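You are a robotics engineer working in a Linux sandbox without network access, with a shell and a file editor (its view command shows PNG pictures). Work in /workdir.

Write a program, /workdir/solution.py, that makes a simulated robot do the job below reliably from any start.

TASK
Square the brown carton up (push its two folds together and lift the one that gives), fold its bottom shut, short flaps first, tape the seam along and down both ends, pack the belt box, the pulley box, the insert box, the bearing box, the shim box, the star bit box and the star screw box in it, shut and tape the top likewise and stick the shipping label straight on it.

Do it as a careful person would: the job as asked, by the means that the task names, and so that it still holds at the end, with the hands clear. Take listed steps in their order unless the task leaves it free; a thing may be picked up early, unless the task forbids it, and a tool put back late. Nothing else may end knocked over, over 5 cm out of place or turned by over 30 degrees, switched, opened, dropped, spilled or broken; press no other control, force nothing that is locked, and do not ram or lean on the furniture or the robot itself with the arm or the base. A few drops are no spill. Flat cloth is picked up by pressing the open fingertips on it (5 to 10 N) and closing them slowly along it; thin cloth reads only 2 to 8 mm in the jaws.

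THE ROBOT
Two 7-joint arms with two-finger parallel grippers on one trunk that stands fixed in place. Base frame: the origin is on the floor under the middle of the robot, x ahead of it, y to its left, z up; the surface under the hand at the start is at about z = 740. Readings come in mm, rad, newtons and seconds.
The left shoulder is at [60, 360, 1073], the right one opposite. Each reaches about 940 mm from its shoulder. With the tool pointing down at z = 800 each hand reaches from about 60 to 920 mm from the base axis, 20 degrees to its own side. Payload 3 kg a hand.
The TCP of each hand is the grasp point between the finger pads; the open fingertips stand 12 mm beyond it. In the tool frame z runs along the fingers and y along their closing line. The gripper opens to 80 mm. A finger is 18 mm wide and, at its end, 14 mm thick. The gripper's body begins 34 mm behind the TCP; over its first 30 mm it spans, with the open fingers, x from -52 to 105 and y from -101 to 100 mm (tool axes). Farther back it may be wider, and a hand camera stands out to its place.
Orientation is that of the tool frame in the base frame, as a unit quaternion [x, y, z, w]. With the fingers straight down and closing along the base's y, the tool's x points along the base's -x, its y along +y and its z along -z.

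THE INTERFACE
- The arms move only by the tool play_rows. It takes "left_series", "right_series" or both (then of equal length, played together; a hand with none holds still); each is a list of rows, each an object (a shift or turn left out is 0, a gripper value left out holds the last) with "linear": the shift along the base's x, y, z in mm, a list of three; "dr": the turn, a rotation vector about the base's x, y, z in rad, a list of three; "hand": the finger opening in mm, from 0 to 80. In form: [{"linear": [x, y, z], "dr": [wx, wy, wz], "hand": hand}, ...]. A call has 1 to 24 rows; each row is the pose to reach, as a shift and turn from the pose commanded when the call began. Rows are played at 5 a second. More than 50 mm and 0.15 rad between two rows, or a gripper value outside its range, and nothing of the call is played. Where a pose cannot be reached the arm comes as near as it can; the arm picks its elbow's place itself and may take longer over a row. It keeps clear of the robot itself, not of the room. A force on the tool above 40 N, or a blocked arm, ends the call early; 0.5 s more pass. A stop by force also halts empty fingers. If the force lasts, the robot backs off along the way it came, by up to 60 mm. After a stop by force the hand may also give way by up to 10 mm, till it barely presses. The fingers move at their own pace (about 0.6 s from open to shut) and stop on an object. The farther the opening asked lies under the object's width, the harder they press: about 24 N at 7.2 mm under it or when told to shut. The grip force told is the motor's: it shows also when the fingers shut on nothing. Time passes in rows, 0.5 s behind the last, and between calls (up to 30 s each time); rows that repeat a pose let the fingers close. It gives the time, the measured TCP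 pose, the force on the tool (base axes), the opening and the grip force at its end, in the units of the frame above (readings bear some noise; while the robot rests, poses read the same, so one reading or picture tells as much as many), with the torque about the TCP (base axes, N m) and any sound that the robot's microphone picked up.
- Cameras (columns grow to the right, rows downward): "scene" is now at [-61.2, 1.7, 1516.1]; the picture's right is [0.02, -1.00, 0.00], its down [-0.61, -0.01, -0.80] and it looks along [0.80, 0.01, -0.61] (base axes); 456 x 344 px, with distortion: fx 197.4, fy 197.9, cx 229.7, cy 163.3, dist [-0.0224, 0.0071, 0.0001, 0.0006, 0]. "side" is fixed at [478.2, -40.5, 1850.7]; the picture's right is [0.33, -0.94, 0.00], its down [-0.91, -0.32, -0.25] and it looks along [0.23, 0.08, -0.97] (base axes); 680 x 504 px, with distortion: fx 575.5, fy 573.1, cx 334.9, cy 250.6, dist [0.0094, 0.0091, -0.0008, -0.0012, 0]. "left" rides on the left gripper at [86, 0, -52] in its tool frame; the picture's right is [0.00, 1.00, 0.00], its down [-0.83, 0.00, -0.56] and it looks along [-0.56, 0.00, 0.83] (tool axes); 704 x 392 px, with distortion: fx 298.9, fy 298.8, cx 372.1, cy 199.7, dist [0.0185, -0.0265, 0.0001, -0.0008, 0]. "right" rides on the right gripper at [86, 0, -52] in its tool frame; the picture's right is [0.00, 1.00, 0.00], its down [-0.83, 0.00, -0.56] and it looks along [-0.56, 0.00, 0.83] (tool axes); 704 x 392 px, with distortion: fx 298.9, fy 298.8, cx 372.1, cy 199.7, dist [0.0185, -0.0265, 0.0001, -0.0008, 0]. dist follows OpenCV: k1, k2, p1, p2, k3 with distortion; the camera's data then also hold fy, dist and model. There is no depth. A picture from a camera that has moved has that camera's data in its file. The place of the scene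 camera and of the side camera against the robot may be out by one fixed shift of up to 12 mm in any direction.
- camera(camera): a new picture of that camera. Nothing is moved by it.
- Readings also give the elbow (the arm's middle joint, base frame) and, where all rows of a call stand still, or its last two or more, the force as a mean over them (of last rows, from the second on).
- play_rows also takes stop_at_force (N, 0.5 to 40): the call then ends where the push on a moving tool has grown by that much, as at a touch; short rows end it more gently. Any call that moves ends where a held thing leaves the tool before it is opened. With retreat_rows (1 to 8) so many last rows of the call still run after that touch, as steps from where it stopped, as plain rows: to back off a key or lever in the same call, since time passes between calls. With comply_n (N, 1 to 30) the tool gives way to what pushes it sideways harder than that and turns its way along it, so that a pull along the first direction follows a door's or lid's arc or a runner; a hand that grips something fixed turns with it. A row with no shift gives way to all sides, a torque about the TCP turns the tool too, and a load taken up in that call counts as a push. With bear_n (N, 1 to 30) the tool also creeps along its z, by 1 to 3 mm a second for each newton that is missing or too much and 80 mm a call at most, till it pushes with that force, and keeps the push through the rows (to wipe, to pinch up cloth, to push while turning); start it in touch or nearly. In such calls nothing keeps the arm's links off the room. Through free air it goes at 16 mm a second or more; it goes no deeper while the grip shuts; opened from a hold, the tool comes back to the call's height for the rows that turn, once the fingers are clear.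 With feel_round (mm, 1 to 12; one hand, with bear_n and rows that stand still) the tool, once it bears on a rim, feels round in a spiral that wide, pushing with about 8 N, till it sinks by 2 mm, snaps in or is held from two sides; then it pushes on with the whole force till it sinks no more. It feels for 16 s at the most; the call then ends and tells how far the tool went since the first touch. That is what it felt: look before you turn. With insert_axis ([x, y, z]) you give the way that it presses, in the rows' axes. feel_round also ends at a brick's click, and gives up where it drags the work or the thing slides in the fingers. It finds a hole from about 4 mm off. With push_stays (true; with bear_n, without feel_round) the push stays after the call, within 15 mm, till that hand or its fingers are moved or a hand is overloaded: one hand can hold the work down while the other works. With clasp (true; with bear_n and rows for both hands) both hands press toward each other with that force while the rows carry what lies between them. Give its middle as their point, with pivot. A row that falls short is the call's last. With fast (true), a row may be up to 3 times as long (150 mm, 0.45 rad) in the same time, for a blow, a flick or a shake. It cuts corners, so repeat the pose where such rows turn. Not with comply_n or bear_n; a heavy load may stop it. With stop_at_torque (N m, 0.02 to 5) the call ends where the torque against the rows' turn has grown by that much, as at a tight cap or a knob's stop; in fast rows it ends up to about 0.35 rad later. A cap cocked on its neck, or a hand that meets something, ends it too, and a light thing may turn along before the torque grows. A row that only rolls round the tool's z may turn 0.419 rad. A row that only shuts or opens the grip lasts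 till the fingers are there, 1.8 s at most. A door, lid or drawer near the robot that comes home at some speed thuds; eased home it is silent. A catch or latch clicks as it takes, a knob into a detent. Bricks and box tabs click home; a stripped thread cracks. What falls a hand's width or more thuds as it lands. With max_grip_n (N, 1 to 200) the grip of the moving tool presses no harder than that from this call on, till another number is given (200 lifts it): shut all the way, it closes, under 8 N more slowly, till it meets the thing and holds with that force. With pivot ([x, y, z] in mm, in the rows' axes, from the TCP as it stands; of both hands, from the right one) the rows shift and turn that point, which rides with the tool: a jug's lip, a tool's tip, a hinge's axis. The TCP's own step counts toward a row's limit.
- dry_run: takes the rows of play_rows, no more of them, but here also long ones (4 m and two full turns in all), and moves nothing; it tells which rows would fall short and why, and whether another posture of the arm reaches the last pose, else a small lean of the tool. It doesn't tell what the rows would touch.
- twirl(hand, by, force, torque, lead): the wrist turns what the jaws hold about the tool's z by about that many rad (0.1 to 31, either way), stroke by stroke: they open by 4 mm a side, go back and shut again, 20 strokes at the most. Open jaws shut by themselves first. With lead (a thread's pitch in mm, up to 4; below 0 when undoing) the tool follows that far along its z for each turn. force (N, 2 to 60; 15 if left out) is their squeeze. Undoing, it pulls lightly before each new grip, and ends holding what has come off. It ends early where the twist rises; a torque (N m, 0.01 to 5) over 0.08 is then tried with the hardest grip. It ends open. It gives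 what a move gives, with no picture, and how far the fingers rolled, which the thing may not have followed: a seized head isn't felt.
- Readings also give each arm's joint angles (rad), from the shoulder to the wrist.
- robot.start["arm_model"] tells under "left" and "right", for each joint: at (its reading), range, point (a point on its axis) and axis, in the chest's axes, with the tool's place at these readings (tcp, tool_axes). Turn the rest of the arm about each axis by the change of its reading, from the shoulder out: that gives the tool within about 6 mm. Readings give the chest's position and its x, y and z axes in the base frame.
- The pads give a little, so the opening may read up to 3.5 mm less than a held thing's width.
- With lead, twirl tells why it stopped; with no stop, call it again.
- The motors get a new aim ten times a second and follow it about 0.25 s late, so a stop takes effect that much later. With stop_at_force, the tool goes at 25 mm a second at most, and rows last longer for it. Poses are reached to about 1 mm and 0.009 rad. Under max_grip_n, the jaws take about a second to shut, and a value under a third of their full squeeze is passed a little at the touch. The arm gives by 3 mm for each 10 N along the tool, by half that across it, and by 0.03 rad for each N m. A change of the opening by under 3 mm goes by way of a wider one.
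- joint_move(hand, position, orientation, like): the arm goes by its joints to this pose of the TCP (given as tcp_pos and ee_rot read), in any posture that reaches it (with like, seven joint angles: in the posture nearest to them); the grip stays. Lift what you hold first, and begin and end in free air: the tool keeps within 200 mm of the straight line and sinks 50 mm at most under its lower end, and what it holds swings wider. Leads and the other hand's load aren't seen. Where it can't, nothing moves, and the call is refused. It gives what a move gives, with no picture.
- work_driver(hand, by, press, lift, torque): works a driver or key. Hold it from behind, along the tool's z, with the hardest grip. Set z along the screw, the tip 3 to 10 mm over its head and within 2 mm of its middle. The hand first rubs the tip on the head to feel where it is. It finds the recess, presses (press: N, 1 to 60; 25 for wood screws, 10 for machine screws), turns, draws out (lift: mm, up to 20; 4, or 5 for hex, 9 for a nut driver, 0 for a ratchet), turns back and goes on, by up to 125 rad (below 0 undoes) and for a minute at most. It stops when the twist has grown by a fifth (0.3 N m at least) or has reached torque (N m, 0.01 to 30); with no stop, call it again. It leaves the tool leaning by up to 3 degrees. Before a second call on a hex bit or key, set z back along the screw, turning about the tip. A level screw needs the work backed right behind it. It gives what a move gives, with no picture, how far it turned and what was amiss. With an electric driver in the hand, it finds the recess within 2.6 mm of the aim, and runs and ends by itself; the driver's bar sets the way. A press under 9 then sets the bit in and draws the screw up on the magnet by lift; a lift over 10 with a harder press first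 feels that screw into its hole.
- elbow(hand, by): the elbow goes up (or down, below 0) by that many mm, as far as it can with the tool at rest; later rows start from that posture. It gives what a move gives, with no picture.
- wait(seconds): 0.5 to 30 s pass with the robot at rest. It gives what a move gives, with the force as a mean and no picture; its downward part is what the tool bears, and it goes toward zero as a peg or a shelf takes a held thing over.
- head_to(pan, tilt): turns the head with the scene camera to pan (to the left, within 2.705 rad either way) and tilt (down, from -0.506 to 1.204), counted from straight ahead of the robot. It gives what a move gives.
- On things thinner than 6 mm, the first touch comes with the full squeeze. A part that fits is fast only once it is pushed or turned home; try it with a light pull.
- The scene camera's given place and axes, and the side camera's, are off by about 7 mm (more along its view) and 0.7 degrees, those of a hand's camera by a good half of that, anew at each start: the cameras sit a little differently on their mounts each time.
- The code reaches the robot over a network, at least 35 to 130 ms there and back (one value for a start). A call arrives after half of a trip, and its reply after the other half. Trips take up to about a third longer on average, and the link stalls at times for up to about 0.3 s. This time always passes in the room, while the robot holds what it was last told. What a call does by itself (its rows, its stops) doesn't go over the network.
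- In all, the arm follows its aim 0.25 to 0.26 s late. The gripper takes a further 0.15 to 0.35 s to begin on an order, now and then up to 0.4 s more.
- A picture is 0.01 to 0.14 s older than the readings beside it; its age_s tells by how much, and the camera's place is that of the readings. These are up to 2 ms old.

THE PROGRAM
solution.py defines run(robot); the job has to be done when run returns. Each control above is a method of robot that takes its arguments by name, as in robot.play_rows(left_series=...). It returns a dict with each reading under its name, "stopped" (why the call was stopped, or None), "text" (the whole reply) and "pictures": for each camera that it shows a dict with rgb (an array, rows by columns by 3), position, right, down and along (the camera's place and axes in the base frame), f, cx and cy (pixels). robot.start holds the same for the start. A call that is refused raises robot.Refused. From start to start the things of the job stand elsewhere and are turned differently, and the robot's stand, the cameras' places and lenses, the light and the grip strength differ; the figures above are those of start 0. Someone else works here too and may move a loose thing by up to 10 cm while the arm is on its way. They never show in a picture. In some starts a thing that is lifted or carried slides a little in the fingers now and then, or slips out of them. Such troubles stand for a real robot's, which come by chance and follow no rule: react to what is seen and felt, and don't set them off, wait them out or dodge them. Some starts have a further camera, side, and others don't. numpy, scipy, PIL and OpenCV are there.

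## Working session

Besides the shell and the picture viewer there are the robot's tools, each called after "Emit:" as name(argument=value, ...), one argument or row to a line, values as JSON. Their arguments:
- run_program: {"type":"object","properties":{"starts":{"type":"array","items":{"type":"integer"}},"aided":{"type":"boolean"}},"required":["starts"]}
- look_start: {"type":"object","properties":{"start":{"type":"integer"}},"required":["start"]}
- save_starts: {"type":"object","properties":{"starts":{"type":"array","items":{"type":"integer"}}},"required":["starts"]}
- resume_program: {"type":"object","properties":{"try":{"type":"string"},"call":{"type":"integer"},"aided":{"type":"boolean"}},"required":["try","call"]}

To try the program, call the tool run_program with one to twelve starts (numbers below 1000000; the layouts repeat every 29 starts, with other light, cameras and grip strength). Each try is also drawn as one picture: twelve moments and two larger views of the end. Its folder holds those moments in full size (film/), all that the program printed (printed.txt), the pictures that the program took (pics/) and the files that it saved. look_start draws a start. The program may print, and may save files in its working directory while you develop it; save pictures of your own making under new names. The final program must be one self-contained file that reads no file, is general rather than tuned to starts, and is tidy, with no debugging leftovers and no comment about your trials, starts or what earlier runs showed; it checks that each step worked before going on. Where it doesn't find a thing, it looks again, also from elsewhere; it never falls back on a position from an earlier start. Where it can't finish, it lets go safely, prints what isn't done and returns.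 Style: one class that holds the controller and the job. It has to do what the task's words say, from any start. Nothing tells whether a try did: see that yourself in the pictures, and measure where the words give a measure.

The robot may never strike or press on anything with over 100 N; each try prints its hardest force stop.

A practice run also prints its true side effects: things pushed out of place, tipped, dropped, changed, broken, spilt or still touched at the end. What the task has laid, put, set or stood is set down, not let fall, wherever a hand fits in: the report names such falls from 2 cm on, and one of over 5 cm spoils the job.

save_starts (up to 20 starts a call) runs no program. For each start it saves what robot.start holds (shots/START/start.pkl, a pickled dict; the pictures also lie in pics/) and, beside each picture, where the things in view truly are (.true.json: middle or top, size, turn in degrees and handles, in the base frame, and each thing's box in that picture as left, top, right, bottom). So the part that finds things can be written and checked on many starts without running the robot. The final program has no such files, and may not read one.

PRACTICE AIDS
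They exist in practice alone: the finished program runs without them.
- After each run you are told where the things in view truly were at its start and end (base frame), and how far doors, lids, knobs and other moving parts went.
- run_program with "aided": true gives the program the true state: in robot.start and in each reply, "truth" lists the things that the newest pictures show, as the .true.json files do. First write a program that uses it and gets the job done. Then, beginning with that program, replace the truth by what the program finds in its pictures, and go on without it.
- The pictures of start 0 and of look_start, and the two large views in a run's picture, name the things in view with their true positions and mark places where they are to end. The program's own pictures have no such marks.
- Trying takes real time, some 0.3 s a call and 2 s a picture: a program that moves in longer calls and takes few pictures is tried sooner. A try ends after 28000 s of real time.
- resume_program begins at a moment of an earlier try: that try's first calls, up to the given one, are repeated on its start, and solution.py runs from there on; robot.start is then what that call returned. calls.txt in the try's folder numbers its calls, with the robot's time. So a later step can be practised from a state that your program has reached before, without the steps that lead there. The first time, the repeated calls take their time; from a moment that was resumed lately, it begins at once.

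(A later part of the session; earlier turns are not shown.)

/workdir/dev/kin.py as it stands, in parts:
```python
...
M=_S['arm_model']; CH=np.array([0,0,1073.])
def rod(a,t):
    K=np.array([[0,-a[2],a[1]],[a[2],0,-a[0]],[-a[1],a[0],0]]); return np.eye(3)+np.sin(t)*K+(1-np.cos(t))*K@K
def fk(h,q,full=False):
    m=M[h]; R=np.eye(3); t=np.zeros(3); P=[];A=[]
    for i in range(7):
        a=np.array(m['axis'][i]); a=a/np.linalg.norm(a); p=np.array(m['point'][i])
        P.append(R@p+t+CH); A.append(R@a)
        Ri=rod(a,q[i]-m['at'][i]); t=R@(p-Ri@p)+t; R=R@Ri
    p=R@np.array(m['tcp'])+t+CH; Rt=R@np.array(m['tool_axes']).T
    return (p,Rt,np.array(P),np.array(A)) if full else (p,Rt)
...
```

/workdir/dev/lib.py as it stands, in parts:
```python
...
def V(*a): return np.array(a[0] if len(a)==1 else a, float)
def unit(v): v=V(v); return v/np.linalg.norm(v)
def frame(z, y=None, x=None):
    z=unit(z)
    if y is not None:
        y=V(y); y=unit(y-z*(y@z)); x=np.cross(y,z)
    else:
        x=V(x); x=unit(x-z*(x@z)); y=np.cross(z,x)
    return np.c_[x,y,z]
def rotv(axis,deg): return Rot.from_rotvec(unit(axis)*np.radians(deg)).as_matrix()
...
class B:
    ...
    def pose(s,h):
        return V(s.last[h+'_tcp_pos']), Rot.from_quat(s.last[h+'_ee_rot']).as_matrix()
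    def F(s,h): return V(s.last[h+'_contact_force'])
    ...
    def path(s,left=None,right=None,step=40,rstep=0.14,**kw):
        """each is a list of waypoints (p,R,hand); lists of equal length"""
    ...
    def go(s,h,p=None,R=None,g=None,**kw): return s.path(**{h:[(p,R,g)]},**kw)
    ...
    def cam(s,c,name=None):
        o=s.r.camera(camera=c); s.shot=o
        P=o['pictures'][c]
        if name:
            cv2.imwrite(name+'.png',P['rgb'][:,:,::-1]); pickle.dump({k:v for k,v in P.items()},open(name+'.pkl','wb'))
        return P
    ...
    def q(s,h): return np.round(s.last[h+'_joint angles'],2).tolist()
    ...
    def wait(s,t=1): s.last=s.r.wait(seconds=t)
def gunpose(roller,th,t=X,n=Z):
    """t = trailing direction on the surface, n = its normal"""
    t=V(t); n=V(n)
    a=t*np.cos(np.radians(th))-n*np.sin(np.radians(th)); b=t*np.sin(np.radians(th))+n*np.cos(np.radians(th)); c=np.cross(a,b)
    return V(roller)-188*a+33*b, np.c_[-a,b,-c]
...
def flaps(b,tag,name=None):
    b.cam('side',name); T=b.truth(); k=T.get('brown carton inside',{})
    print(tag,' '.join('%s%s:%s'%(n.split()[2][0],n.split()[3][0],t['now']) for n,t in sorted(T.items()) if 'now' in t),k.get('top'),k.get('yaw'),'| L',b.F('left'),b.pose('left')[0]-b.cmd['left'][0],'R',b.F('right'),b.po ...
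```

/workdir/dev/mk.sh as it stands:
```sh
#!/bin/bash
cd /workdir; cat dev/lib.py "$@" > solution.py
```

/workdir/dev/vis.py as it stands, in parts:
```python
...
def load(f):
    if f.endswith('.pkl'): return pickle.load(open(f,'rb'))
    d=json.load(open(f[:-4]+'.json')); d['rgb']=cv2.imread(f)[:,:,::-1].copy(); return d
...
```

View /workdir/tmp/m.png

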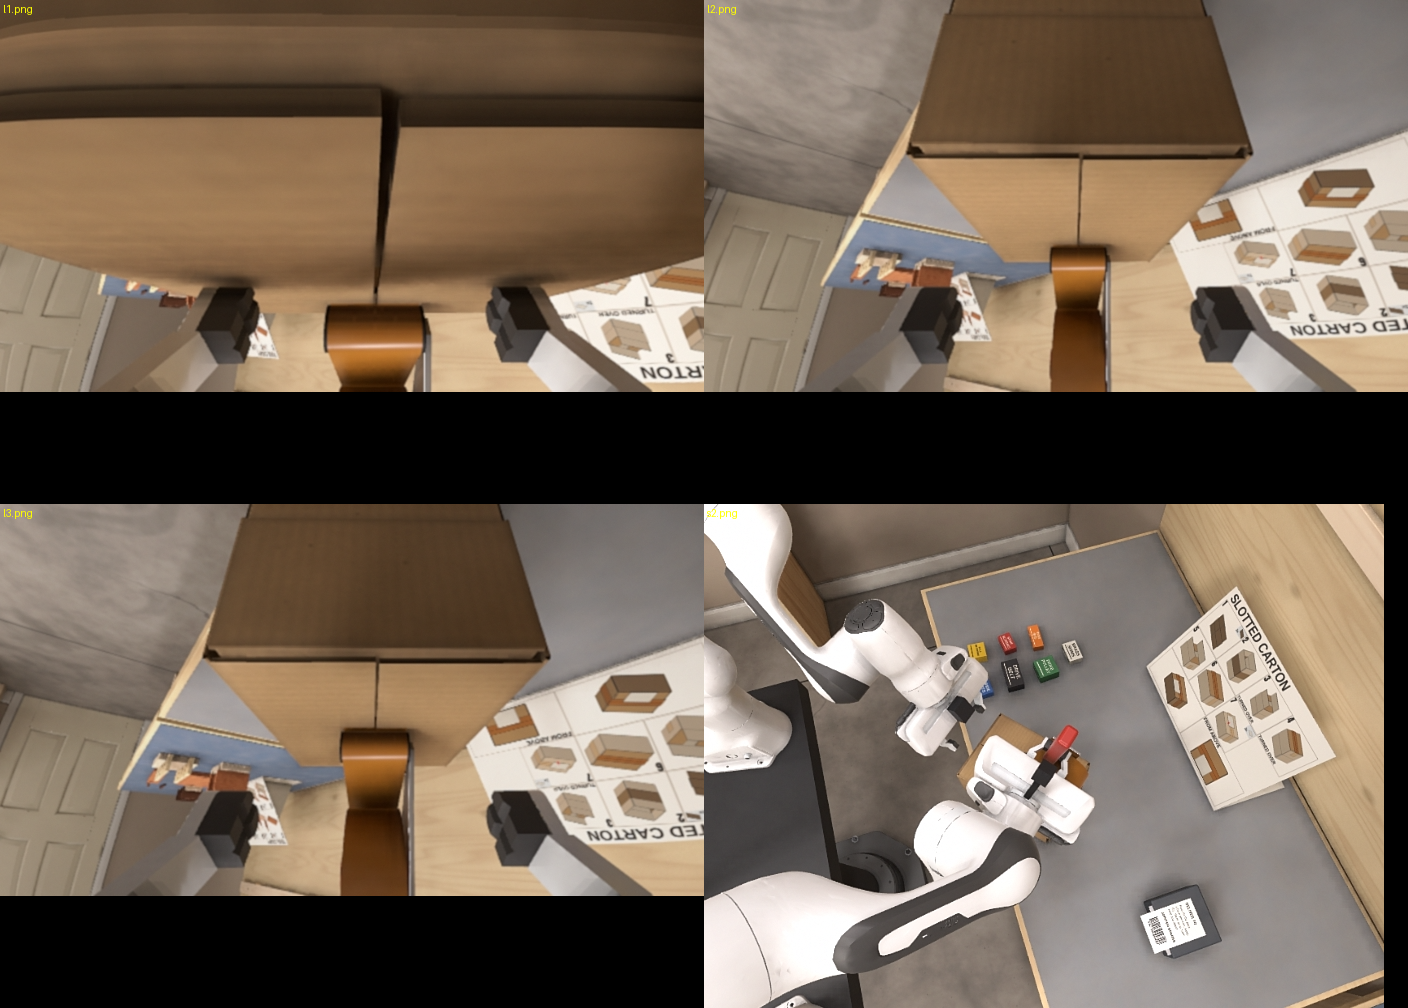

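```bash
cd /workdir; cat > dev/e18.py <<'E'
def run(robot):
    b=B(robot); top=925; c=V(647,8,0); t=rotv(Z,-49.3)@X; s=np.cross(Z,t)
    def gq(tag): b.wait(0.6); o=b.last; F=V(o['right_mean force'])+4.1*Z; FL=V(o['left_mean force']); d=b.pose('right')[0]-b.cmd['right'][0]; print(tag,'dp',V(d@t,d@s,d[2]),'F(t,s,z)',V(F@t,F@s,F[2]),'Ts %.2f'%(V(o['right_torque'])@s),'FL',V(FL@t,FL@s,FL[2]))
    f=unit(t*np.sin(np.radians(30))-Z*np.cos(np.radians(30))); RL=frame(f,x=-t)
    tip=lambda z,u=-20:c+u*t+(top+z+4.5)*Z-12*f
    def gp(u,z,th): return gunpose(c+u*t+(top+z)*Z,th,t)
    b.cmd['left']=(tip(60,-120),RL); b.cmd['right']=gp(0,8,100)
    f2=unit(-s*np.sin(np.radians(10))-Z*np.cos(np.radians(10))); R2=frame(f2,x=s)
    b.go('left',c-120*t+190*s+1020*Z,R2,0)
    for u,z,th in ((-40,11,85),(-80,11,70),(-100,11,60)): b.go('right',*gp(u,z,th),step=8); gq('u%d z%d'%(u,z)); print(b.q('right'))
    b.go('left',c+20*t+100*s+1000*Z,R2); b.go('left',c+20*t+52*s+(top+30)*Z,R2); b.go('left',c+20*t+52*s+(top+12-4)*Z,R2,step=5); gq('L'); print(b.q('left'))
    for u,z,th in ((-112,12,50),(-120,8,40),(-124,0,30),(-122,-10,25),(-121,-25,25),(-121,-45,25)): b.go('right',*gp(u,z,th),step=4,rstep=0.06); gq('u%d z%d'%(u,z))
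    print(b.q('right'));flaps(b,'down','s1'); b.cam('scene','c1')
    for th in (35,42,48,54,60,66): b.go('right',*gp(-121,-45,th),step=8,rstep=0.06); gq('th%d'%th)
    flaps(b,'cut','s2'); b.cam('scene','c2')
    b.go('right',*gp(-135,-45,60),step=4); gq('away')
    b.go('right',*gp(-170,-45,60),step=8); gq('away')
    flaps(b,'away','s3'); b.cam('scene','c3')
E
dev/mk.sh dev/e18.py
```

```text
(no output)
```

Emit:
resume_program(
  try="031_start5",
  call=253,
  aided=true,
)

```text
start 5: the program crashed; ended at 316 s after 2 calls; force stops 0; side effects: pk gun is still touched; picture: runs/032_start5/film.png
truly, at the start (base frame, mm): brown carton middle [725.0, 130.0, 742.0], turned -90.0 degrees; belt box middle [710.0, 320.0, 754.0], turned -92.0 degrees; brown carton inside top [680.0, 130.0, 823.0], turned -90.0 degrees; pulley box middle [800.0, 310.0, 755.0], turned -86.0 degrees; insert box middle [625.0, 315.0, 751.0], turned -87.0 degrees; bearing box middle [640.0, 415.0, 754.0], turned -95.0 degrees; shim box middle [885.0, 340.0, 750.0], turned -88.0 degrees; star bit box middle [805.0, 415.0, 750.0], turned -94.0 degrees; star screw box middle [725.0, 420.0, 751.0], turned -84.0 degrees; shipping label middle [845.0, -380.0, 815.0], turned -90.0 degrees; brown carton back bottom flap middle [634.0, -30.0, 751.0], turned to 0.0 degrees (shut 90.0, open 0.0); brown carton back wall middle [725.0, -30.0, 751.0], turned to 178.0 degrees (shut 90.0, open 0.0); brown carton front bottom flap middle [634.0, 130.0, 742.0], turned to 0.0 degrees (shut 90.0, open 0.0); brown carton left bottom flap middle [638.0, 160.0, 748.0], turned to 0.0 degrees (shut 90.0, open 0.0); brown carton left wall middle [725.0, 160.0, 748.0], turned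 to 2.0 degrees (shut 90.0, open 0.0); red tape gun middle [744.0, -241.0, 769.0], turned 2.0 degrees
truly, at the end (base frame, mm): brown carton middle [584.0, -46.0, 871.0], turned -49.0 degrees; belt box middle [710.0, 320.0, 754.0], turned -92.0 degrees; brown carton inside top [646.0, 8.0, 916.0], turned -49.0 degrees; pulley box middle [800.0, 310.0, 755.0], turned -86.0 degrees; insert box middle [625.0, 315.0, 751.0], turned -87.0 degrees; bearing box middle [640.0, 415.0, 754.0], turned -95.0 degrees; shim box middle [885.0, 340.0, 750.0], turned -88.0 degrees; star bit box middle [805.0, 415.0, 750.0], turned -94.0 degrees; star screw box middle [725.0, 420.0, 751.0], turned -84.0 degrees; shipping label middle [845.0, -380.0, 815.0], turned -90.0 degrees; red tape gun middle [654.0, -2.0, 1078.0], turned -33.0 degrees; brown carton back bottom flap middle [678.0, 34.0, 922.0], turned to 90.1 degrees (shut 90.0, open 0.0); brown carton front bottom flap middle [615.0, -19.0, 922.0], turned to 90.2 degrees (shut 90.0, open 0.0); brown carton back wall middle [709.0, 60.0, 871.0], turned to 90.6 degrees (shut 90.0, open 0.0); brown carton left bottom flap middle [600.0, 61.0, 918.0], turned to 89.9 degrees (shut 90.0, open 0.0); brown carton right bottom flap middle [693.0, -47.0, 918.0], turned to 89.9 degrees (shut 90.0, open 0.0)
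truly, parts that move: brown carton back bottom flap turns from 90 (shut) to 0 (open) degrees: 0 at the start, 0 to 90.1 on the way, 90.1 at the end; brown carton back wall turns from 90 (shut) to 0 (open) degrees: 178 at the start, 90.6 to 178 on the way, 90.6 at the end; brown carton front bottom flap turns from 90 (shut) to 0 (open) degrees: 0 at the start, 0 to 90.2 on the way, 90.2 at the end; brown carton left bottom flap turns from 90 (shut) to 0 (open) degrees: 0 at the start, 0 to 89.9 on the way, 89.9 at the end; brown carton left wall turns from 90 (shut) to 0 (open) degrees: 2 at the start, 2 to 89.5 on the way, 89.4 at the end; brown carton right bottom flap turns from 90 (shut) to 0 (open) degrees: 89.6 at the start, 89.6 to 89.9 on the way, 89.9 at the end
  TXT ['right hand out of reach, approached as far as the arm can: row 11 (row 11: joint 5 at its end (1 is at the shoulder); short by 7.0 mm and 0.017 rad)', 'heard: rip']
[-0.72, 1.04, 1.4, 1.46, -0.84, 1.52, -1.78] [1.31, 0.19, -0.78, 2.08, 2.85, 0.69, 0.33]
reach
```

```bash
cd /workdir; cat dev/kin.py; python3 -c "
import pickle,json
d=pickle.load(open('shots/5/start.pkl','rb'));print(json.dumps(d['arm_model']['right'])[:1500])"
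```

```text
import numpy as np, pickle
from scipy.spatial.transform import Rotation as Rot
from scipy.optimize import least_squares
_S=pickle.load(open('/workdir/shots/0/start.pkl','rb'))
M=_S['arm_model']; CH=np.array([0,0,1073.])
def rod(a,t):
    K=np.array([[0,-a[2],a[1]],[a[2],0,-a[0]],[-a[1],a[0],0]]); return np.eye(3)+np.sin(t)*K+(1-np.cos(t))*K@K
def fk(h,q,full=False):
    m=M[h]; R=np.eye(3); t=np.zeros(3); P=[];A=[]
    for i in range(7):
        a=np.array(m['axis'][i]); a=a/np.linalg.norm(a); p=np.array(m['point'][i])
        P.append(R@p+t+CH); A.append(R@a)
        Ri=rod(a,q[i]-m['at'][i]); t=R@(p-Ri@p)+t; R=R@Ri
    p=R@np.array(m['tcp'])+t+CH; Rt=R@np.array(m['tool_axes']).T
    return (p,Rt,np.array(P),np.array(A)) if full else (p,Rt)
def ik(h,p,R,q0,it=60,qn=None):
    lim=np.array(M[h]['range']); q=np.array(q0,float); mid=lim.mean(1); half=(lim[:,1]-lim[:,0])/2
    for k in range(it):
        pp,RR,P,A=fk(h,q,True)
        e=np.r_[(p-pp)/300,Rot.from_matrix(R@RR.T).as_rotvec()]
        J=np.r_[np.cross(A,pp-P).T/300,A.T]
        Ji=J.T@np.linalg.inv(J@J.T+1e-3*np.eye(6))
        dq=Ji@e
        if k<it-15:
            g=-((q-mid)/half)**5*0.3 if qn is None else (np.array(qn)-q)*0.2
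            dq+=(np.eye(7)-Ji@J)@g
        n=np.abs(dq).max()
        if n>0.3: dq*=0.3/n
        q=np.clip(q+dq,lim[:,0],lim[:,1])
    pp,RR=fk(h,q)
    err=np.linalg.norm(p-pp)+200*np.linalg.norm(Rot.from_matrix(R@RR.T).as_rotvec())
    return q,err,np.minimum(q-lim[:,0],lim[:,1]-q).min()
def sols(h,p,R,n=12,seed=0):
    lim=np.array(M[h]['range']); rs=np.random.RandomState(seed); out=[]
    for i in range(n):
        q0=np.array(M['left']['at']) if i==0 else lim[:,0]+(lim[:,1]-lim[:,0])*rs.uniform(0.15,0.85,7)
        q,e,m=ik(h,np.array(p,float),R,q0,80)
        if e<1: out.append((m,q,fk(h,q,True)[2][3]))
    return sorted(out,key=lambda a:-a[0])
def manifold(h,p,R,n=40,seed=0):
    lim=np.array(M[h]['range']); rs=np.random.RandomState(seed); out=[]
    for i in range(n):
        q0=lim[:,0]+(lim[:,1]-lim[:,0])*rs.uniform(0.1,0.9,7); q0[0]=rs.uniform(-1.2,1.5); q0[1]=rs.uniform(0,1.5); q0[2]=rs.uniform(-1.5,1.5)
        q,e,m=ik(h,np.array(p,float),R,q0,30,qn=None if False else q0)
        if e<1 and m>0.1 and q[1]>-0.3 and abs(q[2])<2.0 and all(np.abs(q-o[1]).max()>0.25 for o in out): out.append((m,q,fk(h,q,True)[2][3]))
    return sorted(out,key=lambda a:a[2][1])
def track(h,poses,q,k=5,null=True):
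    out=[]
    for A,B_ in zip(poses,poses[1:]):
        rv=Rot.from_matrix(B_[1]@A[1].T).as_rotvec()
        for f in np.linspace(1/k,1,k): q,er,m=ik(h,A[0]+(B_[0]-A[0])*f,Rot.from_rotvec(rv*f).as_matrix()@A[1],q,18 if null else 8)
        out.append((er,m,q))
    return out
{"at": [-0.09599, -0.04468, 0.72815, 2.18096, 0.03491, 0.99466, 0.61261], "range": [[-2.86234, 2.86234], [-1.72788, 1.72788], [-2.86234, 2.86234], [0.10472, 3.03687], [-2.86234, 2.86234], [-0.57596, 3.12414], [-3.64774, 2.07694]], "point": [[60.0, -360.0, 0.0], [60.0, -360.0, 0.0], [45.9, -358.6, 315.7], [112.4, -309.9, 318.4], [411.0, -96.6, 178.2], [411.0, -96.6, 178.2], [483.0, -46.1, 71.2]], "axis": [[0.0, 0.0, 1.0], [0.0958, 0.9954, 0.0], [-0.0445, 0.0043, 0.999], [-0.5902, 0.8067, -0.0297], [0.6861, 0.4819, -0.5451], [-0.575, 0.8182, -0.0004], [-0.0001, -0.0006, -1.0]], "slides": [false, false, false, false, false, false, false], "tcp": [483.0, -46.2, -28.8], "tool_axes": [[-1.0, 0.0, 0.0001], [0.0, 1.0, -0.0006], [-0.0001, -0.0006, -1.0]]}
```

```bash
cd /workdir; cat >> dev/kin.py <<'E'
LIM=np.array(M['left']['range'])
def _geo():
    p,R,P,A=fk('right',np.zeros(7),True); return p,R,P,A
def aik(h,p,R,q7):
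    """all solutions with this q7"""
    p0,R0,P,A=fk(h,np.zeros(7),True); S=P[0]; W0=P[4]
    # wrist centre in the tool frame for q7
    R7=rod(A[6],q7); pt=R7@(p0-P[6])+P[6]; Rt=R7@R0
    G=R@Rt.T; W=p+G@(W0-pt); a6=G@A[5]
    d=np.linalg.norm(W-S)
    e1=S-P[3]; e2=W0-P[3]; a4=A[3]; e1=e1-a4*(e1@a4); e2=e2-a4*(e2@a4)
    cs=(e1@e1+e2@e2-d*d)/(2*np.linalg.norm(e1)*np.linalg.norm(e2))
    if abs(cs)>1: return []
    base=np.arctan2(np.cross(e2,e1)@a4,e2@e1); out=[]
    for sg in (1,-1):
        q4=(base+sg*np.arccos(cs)+np.pi)%(2*np.pi)-np.pi
        if not LIM[3,0]<=q4<=LIM[3,1]: continue
        R4=rod(a4,q4); v=R4.T@(S-P[3])+P[3]-W0   # shoulder seen from the forearm
        u=G.T@(S-W)                              # shoulder seen from link 6
        # rod(A5,q5)@rod(A6,q6)@u = v
        a5,a6_=A[4],A[5]; n=np.cross(a5,a6_)
        al,be=v@a5,u@a6_; g2=d*d-al*al-be*be
        if g2<0: continue
        for s2 in (1,-1):
            w=al*a5+be*a6_+s2*np.sqrt(g2)*n
            ang=lambda ax,x,y:np.arctan2(np.cross(x,y)@ax,x@y-(x@ax)*(y@ax))
            q6=ang(a6_,u,w); q5=ang(a5,w,v)
            if q6<LIM[5,0]: q6+=2*np.pi
            R3=G@(R4@rod(a5,q5)@rod(a6_,q6)).T
            z=R3@Z_
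            for s3 in (1,-1):
                q2=s3*np.arccos(np.clip(z[2],-1,1)); q1=np.arctan2(s3*z[1],s3*z[0])
                Rr=(rod(A[0],q1)@rod(A[1],q2)).T@R3; q3=np.arctan2(Rr[1,0],Rr[0,0])
                q=np.array([q1,q2,q3,q4,q5,q6,q7]); m=np.minimum(q-LIM[:,0],LIM[:,1]-q).min()
                out.append((m,q,S+R3@(P[3]-S)))
    return out
Z_=np.array([0,0,1.])
def scan(h,p,R,step=0.15,mm=0.0):
    o=[]
    for q7 in np.arange(LIM[6,0]+0.02,LIM[6,1],step): o+=[s for s in aik(h,np.array(p,float),R,q7) if s[0]>mm and abs(s[1][2])<2.2 and s[1][1]>-0.6]
    return o
E
cat > tmp/k1.py <<'E'
import sys; sys.path.insert(0,'dev')
from lib import *; from kin import *
np.set_printoptions(precision=2)
top=925; c=V(647,8,0); t=rotv(Z,-49.3)@X; s=np.cross(Z,t)
def gp(u,z,th): return gunpose(c+u*t+(top+z)*Z,th,t)
for k in ((125,-45,115),(0,8,100),(-40,11,85),(-100,11,60),(-121,-45,25),(-121,-45,60)):
    print(k)
    for m,q,e in scan('right',*gp(*k),step=0.2):
        print('  ',q,e.round(),'%.2f'%m, np.linalg.norm(fk('right',q)[0]-gp(*k)[0]).round(1))
E
python3 tmp/k1.py
```

```text
(125, -45, 115)
   [-0.8   1.5   1.34  1.85 -0.61 -0.41 -3.63] [ 338. -532. 1075.] 0.02 0.1
   [-0.78  1.45  1.27  1.82 -0.75 -0.44 -3.43] [ 341. -526. 1088.] 0.14 0.1
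   [-0.74  1.37  1.19  1.77 -0.87 -0.48 -3.23] [ 344. -518. 1105.] 0.10 0.1
   [-0.69  1.28  1.08  1.73 -0.95 -0.55 -3.03] [ 349. -503. 1125.] 0.03 0.1
   [-0.8   1.73  1.55  1.43 -2.8  -0.08 -1.63] [ 337. -526. 1023.] 0.00 0.1
   [-0.8   1.63  1.6   1.43  2.78 -0.08 -0.83] [ 339. -529. 1058.] 0.09 0.1
   [-0.81  1.59  1.6   1.46  2.61 -0.06 -0.63] [ 338. -531. 1069.] 0.14 0.1
   [-0.82  1.55  1.59  1.5   2.46 -0.04 -0.43] [ 337. -533. 1083.] 0.18 0.1
   [-0.83  1.48  1.56  1.54  2.32  0.01 -0.23] [ 334. -535. 1100.] 0.25 0.1
   [-0.83  1.39  1.51  1.59  2.22  0.07 -0.03] [ 331. -535. 1125.] 0.34 0.1
   [-0.83  1.25  1.41  1.64  2.16  0.18  0.17] [ 326. -528. 1161.] 0.48 0.1
   [-0.79  1.05  1.26  1.69  2.15  0.33  0.37] [ 318. -507. 1208.] 0.68 0.1
   [-0.66  0.81  1.02  1.73  2.2   0.51  0.57] [ 307. -464. 1259.] 0.66 0.0
   [-0.36  0.59  0.61  1.78  2.29  0.72  0.77] [ 294. -398. 1298.] 0.57 0.0
   [ 0.21  0.5  -0.06  1.82  2.41  0.91  0.97] [ 279. -318. 1312.] 0.45 0.0
   [ 0.76  0.61 -0.69  1.86  2.56  1.07  1.17] [ 264. -238. 1297.] 0.31 0.0
   [ 1.05  0.83 -1.06  1.88  2.71  1.2   1.37] [ 251. -170. 1257.] 0.15 0.0
   [-0.84  1.71  1.61  1.91  0.11 -0.37  1.77] [ 332. -537. 1034.] 0.02 0.1
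   [-0.84  1.66  1.55  1.92 -0.06 -0.37  1.97] [ 332. -538. 1042.] 0.07 0.1
(0, 8, 100)
   [-0.81  0.88  1.42  1.93  2.85  0.41 -0.43] [ 292. -485. 1266.] 0.01 0.1
   [-0.78  0.73  1.36  1.95  2.79  0.46 -0.23] [ 276. -459. 1297.] 0.07 0.1
   [-0.71  0.57  1.26  1.97  2.74  0.51 -0.03] [ 257. -427. 1324.] 0.12 0.1
   [ 2.43 -0.57 -1.89  1.97  2.74  0.51 -0.03] [ 257. -427. 1324.] 0.12 0.1
   [-0.58  0.41  1.08  1.99  2.71  0.58  0.17] [ 235. -387. 1347.] 0.15 0.1
   [ 2.57 -0.41 -2.06  1.99  2.71  0.58  0.17] [ 235. -387. 1347.] 0.15 0.1
   [-0.21  0.26  0.67  2.01  2.7   0.65  0.37] [ 211. -340. 1362.] 0.17 0.0
   [ 0.7   0.21 -0.29  2.04  2.7   0.73  0.57] [ 184. -285. 1366.] 0.16 0.0
   [ 1.37  0.35 -1.    2.06  2.73  0.82  0.77] [ 158. -228. 1355.] 0.14 0.0
   [-1.77 -0.35  2.14  2.06  2.73  0.82  0.77] [ 158. -228. 1355.] 0.14 0.1
   [ 1.6   0.56 -1.28  2.08  2.77  0.9   0.97] [ 133. -170. 1329.] 0.10 0.0
   [-1.54 -0.56  1.86  2.08  2.77  0.9   0.97] [ 133. -170. 1329.] 0.10 0.1
   [ 1.69  0.79 -1.42  2.1   2.82  0.97  1.17] [ 113. -119. 1287.] 0.04 0.1
(-40, 11, 85)
(-100, 11, 60)
(-121, -45, 25)
   [ 0.34  0.53  0.71  2.1  -2.85  1.05 -1.63] [ 243. -239. 1314.] 0.01 0.0
   [ 0.83  0.42  0.2   2.08 -2.78  0.98 -1.43] [ 185. -199. 1329.] 0.09 0.0
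   [ 1.41  0.45 -0.41  2.06 -2.72  0.89 -1.23] [ 125. -162. 1324.] 0.15 0.0
   [ 1.8   0.59 -0.82  2.03 -2.67  0.8  -1.03] [  69. -129. 1303.] 0.19 0.0
   [ 2.    0.78 -1.05  2.01 -2.65  0.7  -0.83] [  20. -102. 1269.] 0.21 0.0
   [ 2.11  0.97 -1.19  1.98 -2.65  0.61 -0.63] [ -17.  -83. 1227.] 0.22 0.0
   [ 2.18  1.15 -1.29  1.96 -2.67  0.53 -0.43] [ -44.  -70. 1181.] 0.20 0.1
   [ 2.21  1.32 -1.36  1.93 -2.7   0.46 -0.23] [ -62.  -64. 1136.] 0.16 0.1
   [ 2.24  1.47 -1.42  1.91 -2.76  0.41 -0.03] [ -71.  -62. 1093.] 0.10 0.1
   [ 2.25  1.6  -1.46  1.89 -2.83  0.36  0.17] [ -75.  -63. 1053.] 0.03 0.1
(-121, -45, 60)
```

```bash
cd /workdir; cat > tmp/k2.py <<'E'
import sys; sys.path.insert(0,'dev')
from lib import *; from kin import *
np.set_printoptions(precision=2)
def gpose(roller,th,t,psi,flip):
    p,R=gunpose(roller,th,t)
    R=R@rotv(Y,-psi)   # tool z leans toward +a (= -x)
    if flip: R=R@rotv(Z,180)
    return p,R
def path(c,gam,top,psi,flip,th0):
    t=rotv(Z,gam-90)@X
    K=[(140,-45,th0),(122,-45,th0),(118,15,100),(50,10,90),(-20,10,85),(-100,10,70),(-120,8,50),(-122,-10,30),(-122,-45,30),(-122,-45,60)]
    return [gpose(c+u*t+(top+z)*Z,th,t,psi,flip) for u,z,th in K]
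def best(P,h='right'):
    # DP over q7 samples
    Q=[]
    for A,B_ in zip(P,P[1:]):
        rv=Rot.from_matrix(B_[1]@A[1].T).as_rotvec()
        for f in (0,0.5): Q.append((A[0]+(B_[0]-A[0])*f,Rot.from_rotvec(rv*f).as_matrix()@A[1]))
    Q.append(P[-1]); prev=None
    for p,R in Q:
        S=[s for s in scan(h,p,R,0.15) if s[1][3]>0.55 and abs(s[1][5])>0.15 and s[2][1]<-150]
        if not S: return -1,None
        q=np.array([s[1] for s in S]); m=np.array([min(s[0],s[1][3]-0.5) for s in S])
        if prev is None: sc=m; tr=[[x] for x in q]
        else:
            D=np.abs(q[:,None,3:]-prev[None,:,3:]).max(2)<0.45
            v=np.where(D,psc[None],-1); j=v.argmax(1); sc=np.minimum(m,v.max(1)); tr=[tr[a]+[x] for a,x in zip(j,q)]
        prev,psc=q,sc
    return sc.max(),tr[sc.argmax()]
if __name__=='__main__':
  for gam,c in ((0,V(635,-30,0)),(41,V(650,0,0)),(60,V(665,0,0)),(75,V(665,0,0)),(90,V(660,0,0))):
    for psi,flip in ((0,0),(25,1),(25,0)):
        o=[]
        for top in (925,852):
            m,tr=best(path(c,gam,top,psi,flip,110)); o.append('%.2f'%m+(' %s %s'%(tr[0],tr[-3]) if m>0 and top==925 else ''))
        print(gam,psi,flip,*o,flush=True)
E
time python3 tmp/k2.py
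```

```text
0 0 0 0.01 [ 1.8   0.41 -1.56  2.48 -2.85  0.84  0.57] [ 0.23  1.28  1.17  1.45 -2.79  1.56 -2.28] 0.09
0 25 1 -1.00 -1.00
0 25 0 -1.00 -1.00
41 0 0 -1.00 -1.00
41 25 1 -1.00 -1.00
41 25 0 -1.00 -1.00
60 0 0 -1.00 0.07
60 25 1 -1.00 -1.00
60 25 0 -1.00 -1.00
75 0 0 0.32 [ 0.46  1.23 -0.72  0.82  2.33  1.39  1.62] [-0.8   1.29  1.49  2.4   2.52  0.37 -1.83] 0.15
75 25 1 -1.00 -1.00
75 25 0 -1.00 -1.00
90 0 0 -1.00 -1.00
90 25 1 -1.00 -1.00
90 25 0 -1.00 -1.00
real	0m6.012s
user	0m5.952s
sys	0m0.132s
```

```bash
cd /workdir; sed -i 's/ and abs(s\[1\]\[5\])>0.15//' tmp/k2.py; cat > tmp/k3.py <<'E'
exec(open('tmp/k2.py').read().split("if __name__")[0])
for gam,c in ((0,V(635,-30,0)),(0,V(635,-70,0)),(20,V(645,-30,0)),(41,V(650,0,0)),(41,V(650,80,0)),(60,V(665,0,0)),(75,V(660,0,0)),(75,V(660,-50,0)),(90,V(655,-50,0))):
    for psi,flip in ((0,0),(25,1),(25,0),(40,0),(-20,0)):
      for top in (925,852):
        P=path(c,gam,top,psi,flip,105)
        pm=[max([min(s[0],s[1][3]-0.5) for s in scan('right',p,R,0.15) if s[2][1]<-150]+[-1]) for p,R in P]
        m,tr=best(P)
        print(gam,c[:2],psi,flip,top,'%.2f'%m,np.array(pm),flush=True)
E
time python3 tmp/k3.py
```

```text
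0 [635. -30.] 0 0 925 0.05 [0.05 0.1  0.17 0.45 0.7  0.91 0.66 0.43 0.64 0.66]
0 [635. -30.] 0 0 852 0.12 [0.12 0.16 0.16 0.43 0.66 0.88 0.7  0.52 0.43 0.71]
0 [635. -30.] 25 1 925 -1.00 [ 0.3   0.3   0.49  0.45  0.47  0.6   0.57 -1.   -1.    0.75]
0 [635. -30.] 25 1 852 -1.00 [ 0.17  0.17  0.33  0.42  0.45  0.6   0.65 -1.   -1.    0.6 ]
0 [635. -30.] 25 0 925 -1.00 [ 0.4   0.41  0.67  0.85  0.94  1.24  0.85 -1.   -1.    0.73]
0 [635. -30.] 25 0 852 -1.00 [ 0.19  0.2   0.45  0.75  0.95  1.18  0.63 -1.   -1.    0.8 ]
0 [635. -30.] 40 0 925 -1.00 [ 0.74  0.77  0.74  0.86  1.03  1.14  0.44 -1.   -1.    0.87]
0 [635. -30.] 40 0 852 -1.00 [ 0.63  0.63  0.77  0.81  0.98  1.17  0.48 -1.   -1.    0.89]
0 [635. -30.] -20 0 925 0.30 [0.32 0.38 0.32 0.44 0.5  0.53 0.47 0.36 0.3  0.37]
0 [635. -30.] -20 0 852 0.19 [0.35 0.4  0.35 0.44 0.44 0.44 0.36 0.24 0.19 0.26]
0 [635. -70.] 0 0 925 -1.00 [-1.   -1.    0.06  0.34  0.59  0.93  0.8   0.59  0.79  0.77]
0 [635. -70.] 0 0 852 0.03 [0.03 0.06 0.05 0.32 0.57 0.72 0.82 0.67 0.57 0.8 ]
0 [635. -70.] 25 1 925 0.33 [0.36 0.33 0.53 0.45 0.5  0.6  0.9  0.7  0.57 0.67]
0 [635. -70.] 25 1 852 0.17 [0.17 0.17 0.37 0.43 0.45 0.6  0.75 0.45 0.35 0.6 ]
0 [635. -70.] 25 0 925 0.39 [0.39 0.39 0.64 0.81 0.91 1.12 0.88 0.69 0.56 1.18]
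0 [635. -70.] 25 0 852 0.17 [0.17 0.17 0.41 0.65 0.91 0.87 0.97 0.44 0.33 0.71]
0 [635. -70.] 40 0 925 -1.00 [ 0.74  0.73  0.62  0.81  0.96  1.25  0.81 -1.   -1.    1.05]
0 [635. -70.] 40 0 852 -1.00 [ 0.64  0.63  0.73  0.77  0.91  1.24  0.4  -1.   -1.    1.06]
0 [635. -70.] -20 0 925 0.26 [0.29 0.26 0.26 0.39 0.48 0.55 0.5  0.4  0.35 0.43]
0 [635. -70.] -20 0 852 0.26 [0.35 0.28 0.32 0.43 0.47 0.49 0.42 0.3  0.26 0.35]
20 [645. -30.] 0 0 925 -1.00 [ 0.01 -1.   -1.   -1.    0.04  0.38  0.59  0.62  0.56  0.49]
20 [645. -30.] 0 0 852 -1.00 [ 0.1   0.06 -1.   -1.    0.02  0.35  0.49  0.35  0.29  0.43]
20 [645. -30.] 25 1 925 0.53 [0.6  0.57 0.73 0.64 0.6  0.69 0.79 0.84 0.69 0.65]
20 [645. -30.] 25 1 852 0.33 [0.43 0.39 0.5  0.44 0.45 0.6  0.75 0.9  0.78 0.6 ]
20 [645. -30.] 25 0 925 0.54 [0.6  0.57 0.72 0.68 0.78 0.96 0.77 0.82 0.67 0.88]
20 [645. -30.] 25 0 852 0.33 [0.43 0.39 0.5  0.44 0.55 0.9  1.14 0.9  0.76 1.06]
20 [645. -30.] 40 0 925 0.18 [0.62 0.65 0.8  0.79 0.95 1.17 1.16 0.83 0.67 1.25]
20 [645. -30.] 40 0 852 0.42 [0.62 0.75 0.69 0.96 0.84 1.11 1.18 0.53 0.42 1.18]
20 [645. -30.] -20 0 925 0.03 [0.32 0.29 0.19 0.15 0.11 0.15 0.12 0.06 0.06 0.14]
20 [645. -30.] -20 0 852 0.11 [0.41 0.37 0.33 0.28 0.22 0.16 0.15 0.12 0.11 0.21]
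41 [650.   0.] 0 0 925 -1.00 [ 0.69  0.61  0.55  0.25  0.04 -1.   -1.    0.12  0.11 -1.  ]
41 [650.   0.] 0 0 852 -1.00 [ 0.68  0.65  0.54  0.24  0.01 -1.   -1.    0.11  0.04 -1.  ]
41 [650.   0.] 25 1 925 0.06 [0.93 0.89 1.12 0.87 0.74 0.67 0.72 0.75 0.68 0.58]
41 [650.   0.] 25 1 852 0.17 [1.03 0.99 0.89 0.67 0.5  0.47 0.57 0.6  0.6  0.42]
41 [650.   0.] 25 0 925 0.08 [0.6  0.6  0.67 0.85 0.74 0.7  0.85 0.92 0.81 0.63]
41 [650.   0.] 25 0 852 0.17 [0.9  0.9  0.9  0.67 0.5  0.48 0.68 0.71 0.63 0.47]
41 [650.   0.] 40 0 925 -1.00 [0.47 0.47 0.62 0.9  0.91 0.75 1.06 1.   0.82 1.03]
41 [650.   0.] 40 0 852 0.31 [0.47 0.47 0.62 0.73 0.65 0.97 0.94 0.99 0.83 1.02]
41 [650.   0.] -20 0 925 0.14 [0.57 0.59 0.57 0.45 0.32 0.19 0.15 0.14 0.22 0.27]
41 [650.   0.] -20 0 852 0.28 [0.61 0.54 0.56 0.53 0.44 0.33 0.3  0.28 0.3  0.39]
41 [650.  80.] 0 0 925 -1.00 [ 0.48  0.41  0.36  0.09 -1.   -1.    0.13  0.2   0.17  0.05]
41 [650.  80.] 0 0 852 -1.00 [ 0.53  0.47  0.35  0.07 -1.   -1.    0.11  0.14  0.03  0.03]
41 [650.  80.] 25 1 925 0.53 [0.98 0.92 0.92 0.84 0.76 0.75 0.75 0.87 0.73 0.61]
41 [650.  80.] 25 1 852 0.42 [0.96 0.9  0.89 0.62 0.51 0.56 0.62 0.61 0.51 0.49]
41 [650.  80.] 25 0 925 0.52 [0.6  0.6  0.69 0.75 0.79 0.84 0.92 0.85 0.72 0.86]
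41 [650.  80.] 25 0 852 0.40 [0.9  0.9  0.82 0.62 0.51 0.64 0.9  0.6  0.5  0.69]
41 [650.  80.] 40 0 925 0.31 [0.6  0.62 0.67 0.94 0.85 0.9  1.06 0.86 0.71 0.9 ]
41 [650.  80.] 40 0 852 0.47 [0.53 0.61 0.69 0.81 0.6  1.15 0.81 0.57 0.79 0.82]
41 [650.  80.] -20 0 925 0.12 [0.47 0.5  0.44 0.35 0.26 0.18 0.14 0.12 0.18 0.22]
41 [650.  80.] -20 0 852 0.22 [0.54 0.48 0.47 0.45 0.34 0.25 0.24 0.22 0.25 0.3 ]
60 [665.   0.] 0 0 925 -1.00 [ 0.77  0.92  1.01  0.96  0.73  0.31  0.08 -1.    0.01  0.15]
60 [665.   0.] 0 0 852 0.07 [0.86 0.75 0.94 0.91 0.71 0.3  0.1  0.08 0.17 0.21]
60 [665.   0.] 25 1 925 -1.00 [0.81 0.86 0.96 1.13 1.03 0.67 0.38 0.24 0.2  0.34]
60 [665.   0.] 25 1 852 0.02 [0.77 0.85 0.96 0.97 0.94 0.44 0.18 0.17 0.15 0.13]
60 [665.   0.] 25 0 925 -1.00 [0.45 0.45 0.45 0.75 0.9  0.67 0.38 0.24 0.2  0.34]
60 [665.   0.] 25 0 852 -1.00 [0.45 0.6  0.6  0.9  0.93 0.44 0.18 0.17 0.16 0.13]
60 [665.   0.] 40 0 925 0.02 [0.15 0.15 0.17 0.32 0.62 0.68 0.87 0.76 0.7  0.83]
60 [665.   0.] 40 0 852 0.02 [0.3  0.3  0.3  0.45 0.62 0.92 0.66 0.65 0.62 0.57]
60 [665.   0.] -20 0 925 0.58 [0.75 0.76 0.7  0.84 0.76 0.64 0.59 0.58 0.62 0.63]
60 [665.   0.] -20 0 852 0.64 [0.72 0.64 0.81 0.74 0.74 0.64 0.64 0.66 0.7  0.69]
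75 [660.   0.] 0 0 925 0.44 [0.53 0.63 0.75 1.16 0.88 0.8  0.6  0.44 0.47 0.68]
75 [660.   0.] 0 0 852 0.46 [0.46 0.6  0.75 0.75 0.87 0.78 0.6  0.51 0.56 0.69]
75 [660.   0.] 25 1 925 -1.00 [ 0.25  0.47  0.62  1.14  1.11  0.83  0.45 -1.   -1.    0.53]
75 [660.   0.] 25 1 852 -1.00 [ 0.28  0.48  0.68  1.15  0.97  0.78  0.27 -1.   -1.    0.37]
75 [660.   0.] 25 0 925 -1.00 [ 0.15  0.3   0.3   0.75  0.9   0.83  0.45 -1.   -1.    0.53]
75 [660.   0.] 25 0 852 -1.00 [ 0.25  0.43  0.45  0.9   0.95  0.78  0.27 -1.   -1.    0.37]
75 [660.   0.] 40 0 925 -1.00 [-1.   -1.    0.15  0.45  0.6   0.81  0.69  0.31  0.23  0.74]
75 [660.   0.] 40 0 852 -1.00 [-1.    0.14  0.3   0.6   0.75  0.81  0.47  0.15  0.1   0.52]
75 [660.   0.] -20 0 925 0.48 [0.57 0.66 0.79 0.73 0.9  0.78 0.65 0.59 0.59 0.68]
75 [660.   0.] -20 0 852 0.36 [0.43 0.6  0.57 0.9  0.87 0.8  0.64 0.6  0.62 0.74]
75 [660. -50.] 0 0 925 0.42 [0.53 0.69 0.75 0.73 0.96 0.73 0.59 0.47 0.49 0.64]
75 [660. -50.] 0 0 852 0.48 [0.53 0.59 0.81 0.78 0.96 0.71 0.57 0.49 0.51 0.61]
75 [660. -50.] 25 1 925 -1.00 [ 0.37  0.55  0.69  1.19  1.03  0.73  0.51  0.02 -1.    0.58]
75 [660. -50.] 25 1 852 -1.00 [ 0.37  0.55  0.72  1.22  0.98  0.72  0.34 -1.   -1.    0.45]
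75 [660. -50.] 25 0 925 -1.00 [ 0.3   0.3   0.45  0.75  0.9   0.73  0.51  0.02 -1.    0.58]
75 [660. -50.] 25 0 852 -1.00 [ 0.32  0.45  0.6   0.9   0.97  0.75  0.34 -1.   -1.    0.45]
75 [660. -50.] 40 0 925 -1.00 [-1.    0.15  0.15  0.6   0.6   0.7   0.61  0.25  0.15  0.68]
75 [660. -50.] 40 0 852 -1.00 [-1.    0.28  0.3   0.6   0.75  0.71  0.47  0.06  0.    0.55]
75 [660. -50.] -20 0 925 0.47 [0.64 0.54 0.84 0.83 1.03 0.72 0.54 0.47 0.47 0.61]
75 [660. -50.] -20 0 852 0.41 [0.48 0.64 0.64 0.96 0.83 0.7  0.56 0.52 0.54 0.63]
90 [655. -50.] 0 0 925 -1.00 [-1.    0.11  0.42  0.75  1.02  0.69  0.44  0.31  0.3   0.51]
90 [655. -50.] 0 0 852 -1.00 [-1.   -1.    0.42  0.73  1.02  0.68  0.44  0.34  0.35  0.53]
90 [655. -50.] 25 1 925 -1.00 [-1.   -1.   -1.    1.03  1.14  0.67  0.5   0.3   0.31  0.47]
90 [655. -50.] 25 1 852 -1.00 [-1.   -1.    0.12  1.03  1.1   0.63  0.45  0.32  0.35  0.49]
90 [655. -50.] 25 0 925 -1.00 [-1.   -1.   -1.    0.75  0.9   0.67  0.51  0.32  0.31  0.47]
90 [655. -50.] 25 0 852 -1.00 [-1.   -1.    0.12  0.9   1.05  0.63  0.56  0.32  0.35  0.56]
90 [655. -50.] 40 0 925 -1.00 [-1.   -1.   -1.    0.6   0.75  0.67  0.54  0.23  0.17  0.46]
90 [655. -50.] 40 0 852 -1.00 [-1.   -1.   -1.    0.75  0.9   0.61  0.5   0.09  0.04  0.61]
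90 [655. -50.] -20 0 925 -1.00 [-1.    0.32  0.5   1.01  0.89  0.72  0.54  0.45  0.49  0.64]
90 [655. -50.] -20 0 852 -1.00 [-1.    0.09  0.4   0.75  1.08  0.75  0.58  0.5   0.57  0.66]
real	0m33.547s
user	0m33.590s
sys	0m0.088s
```

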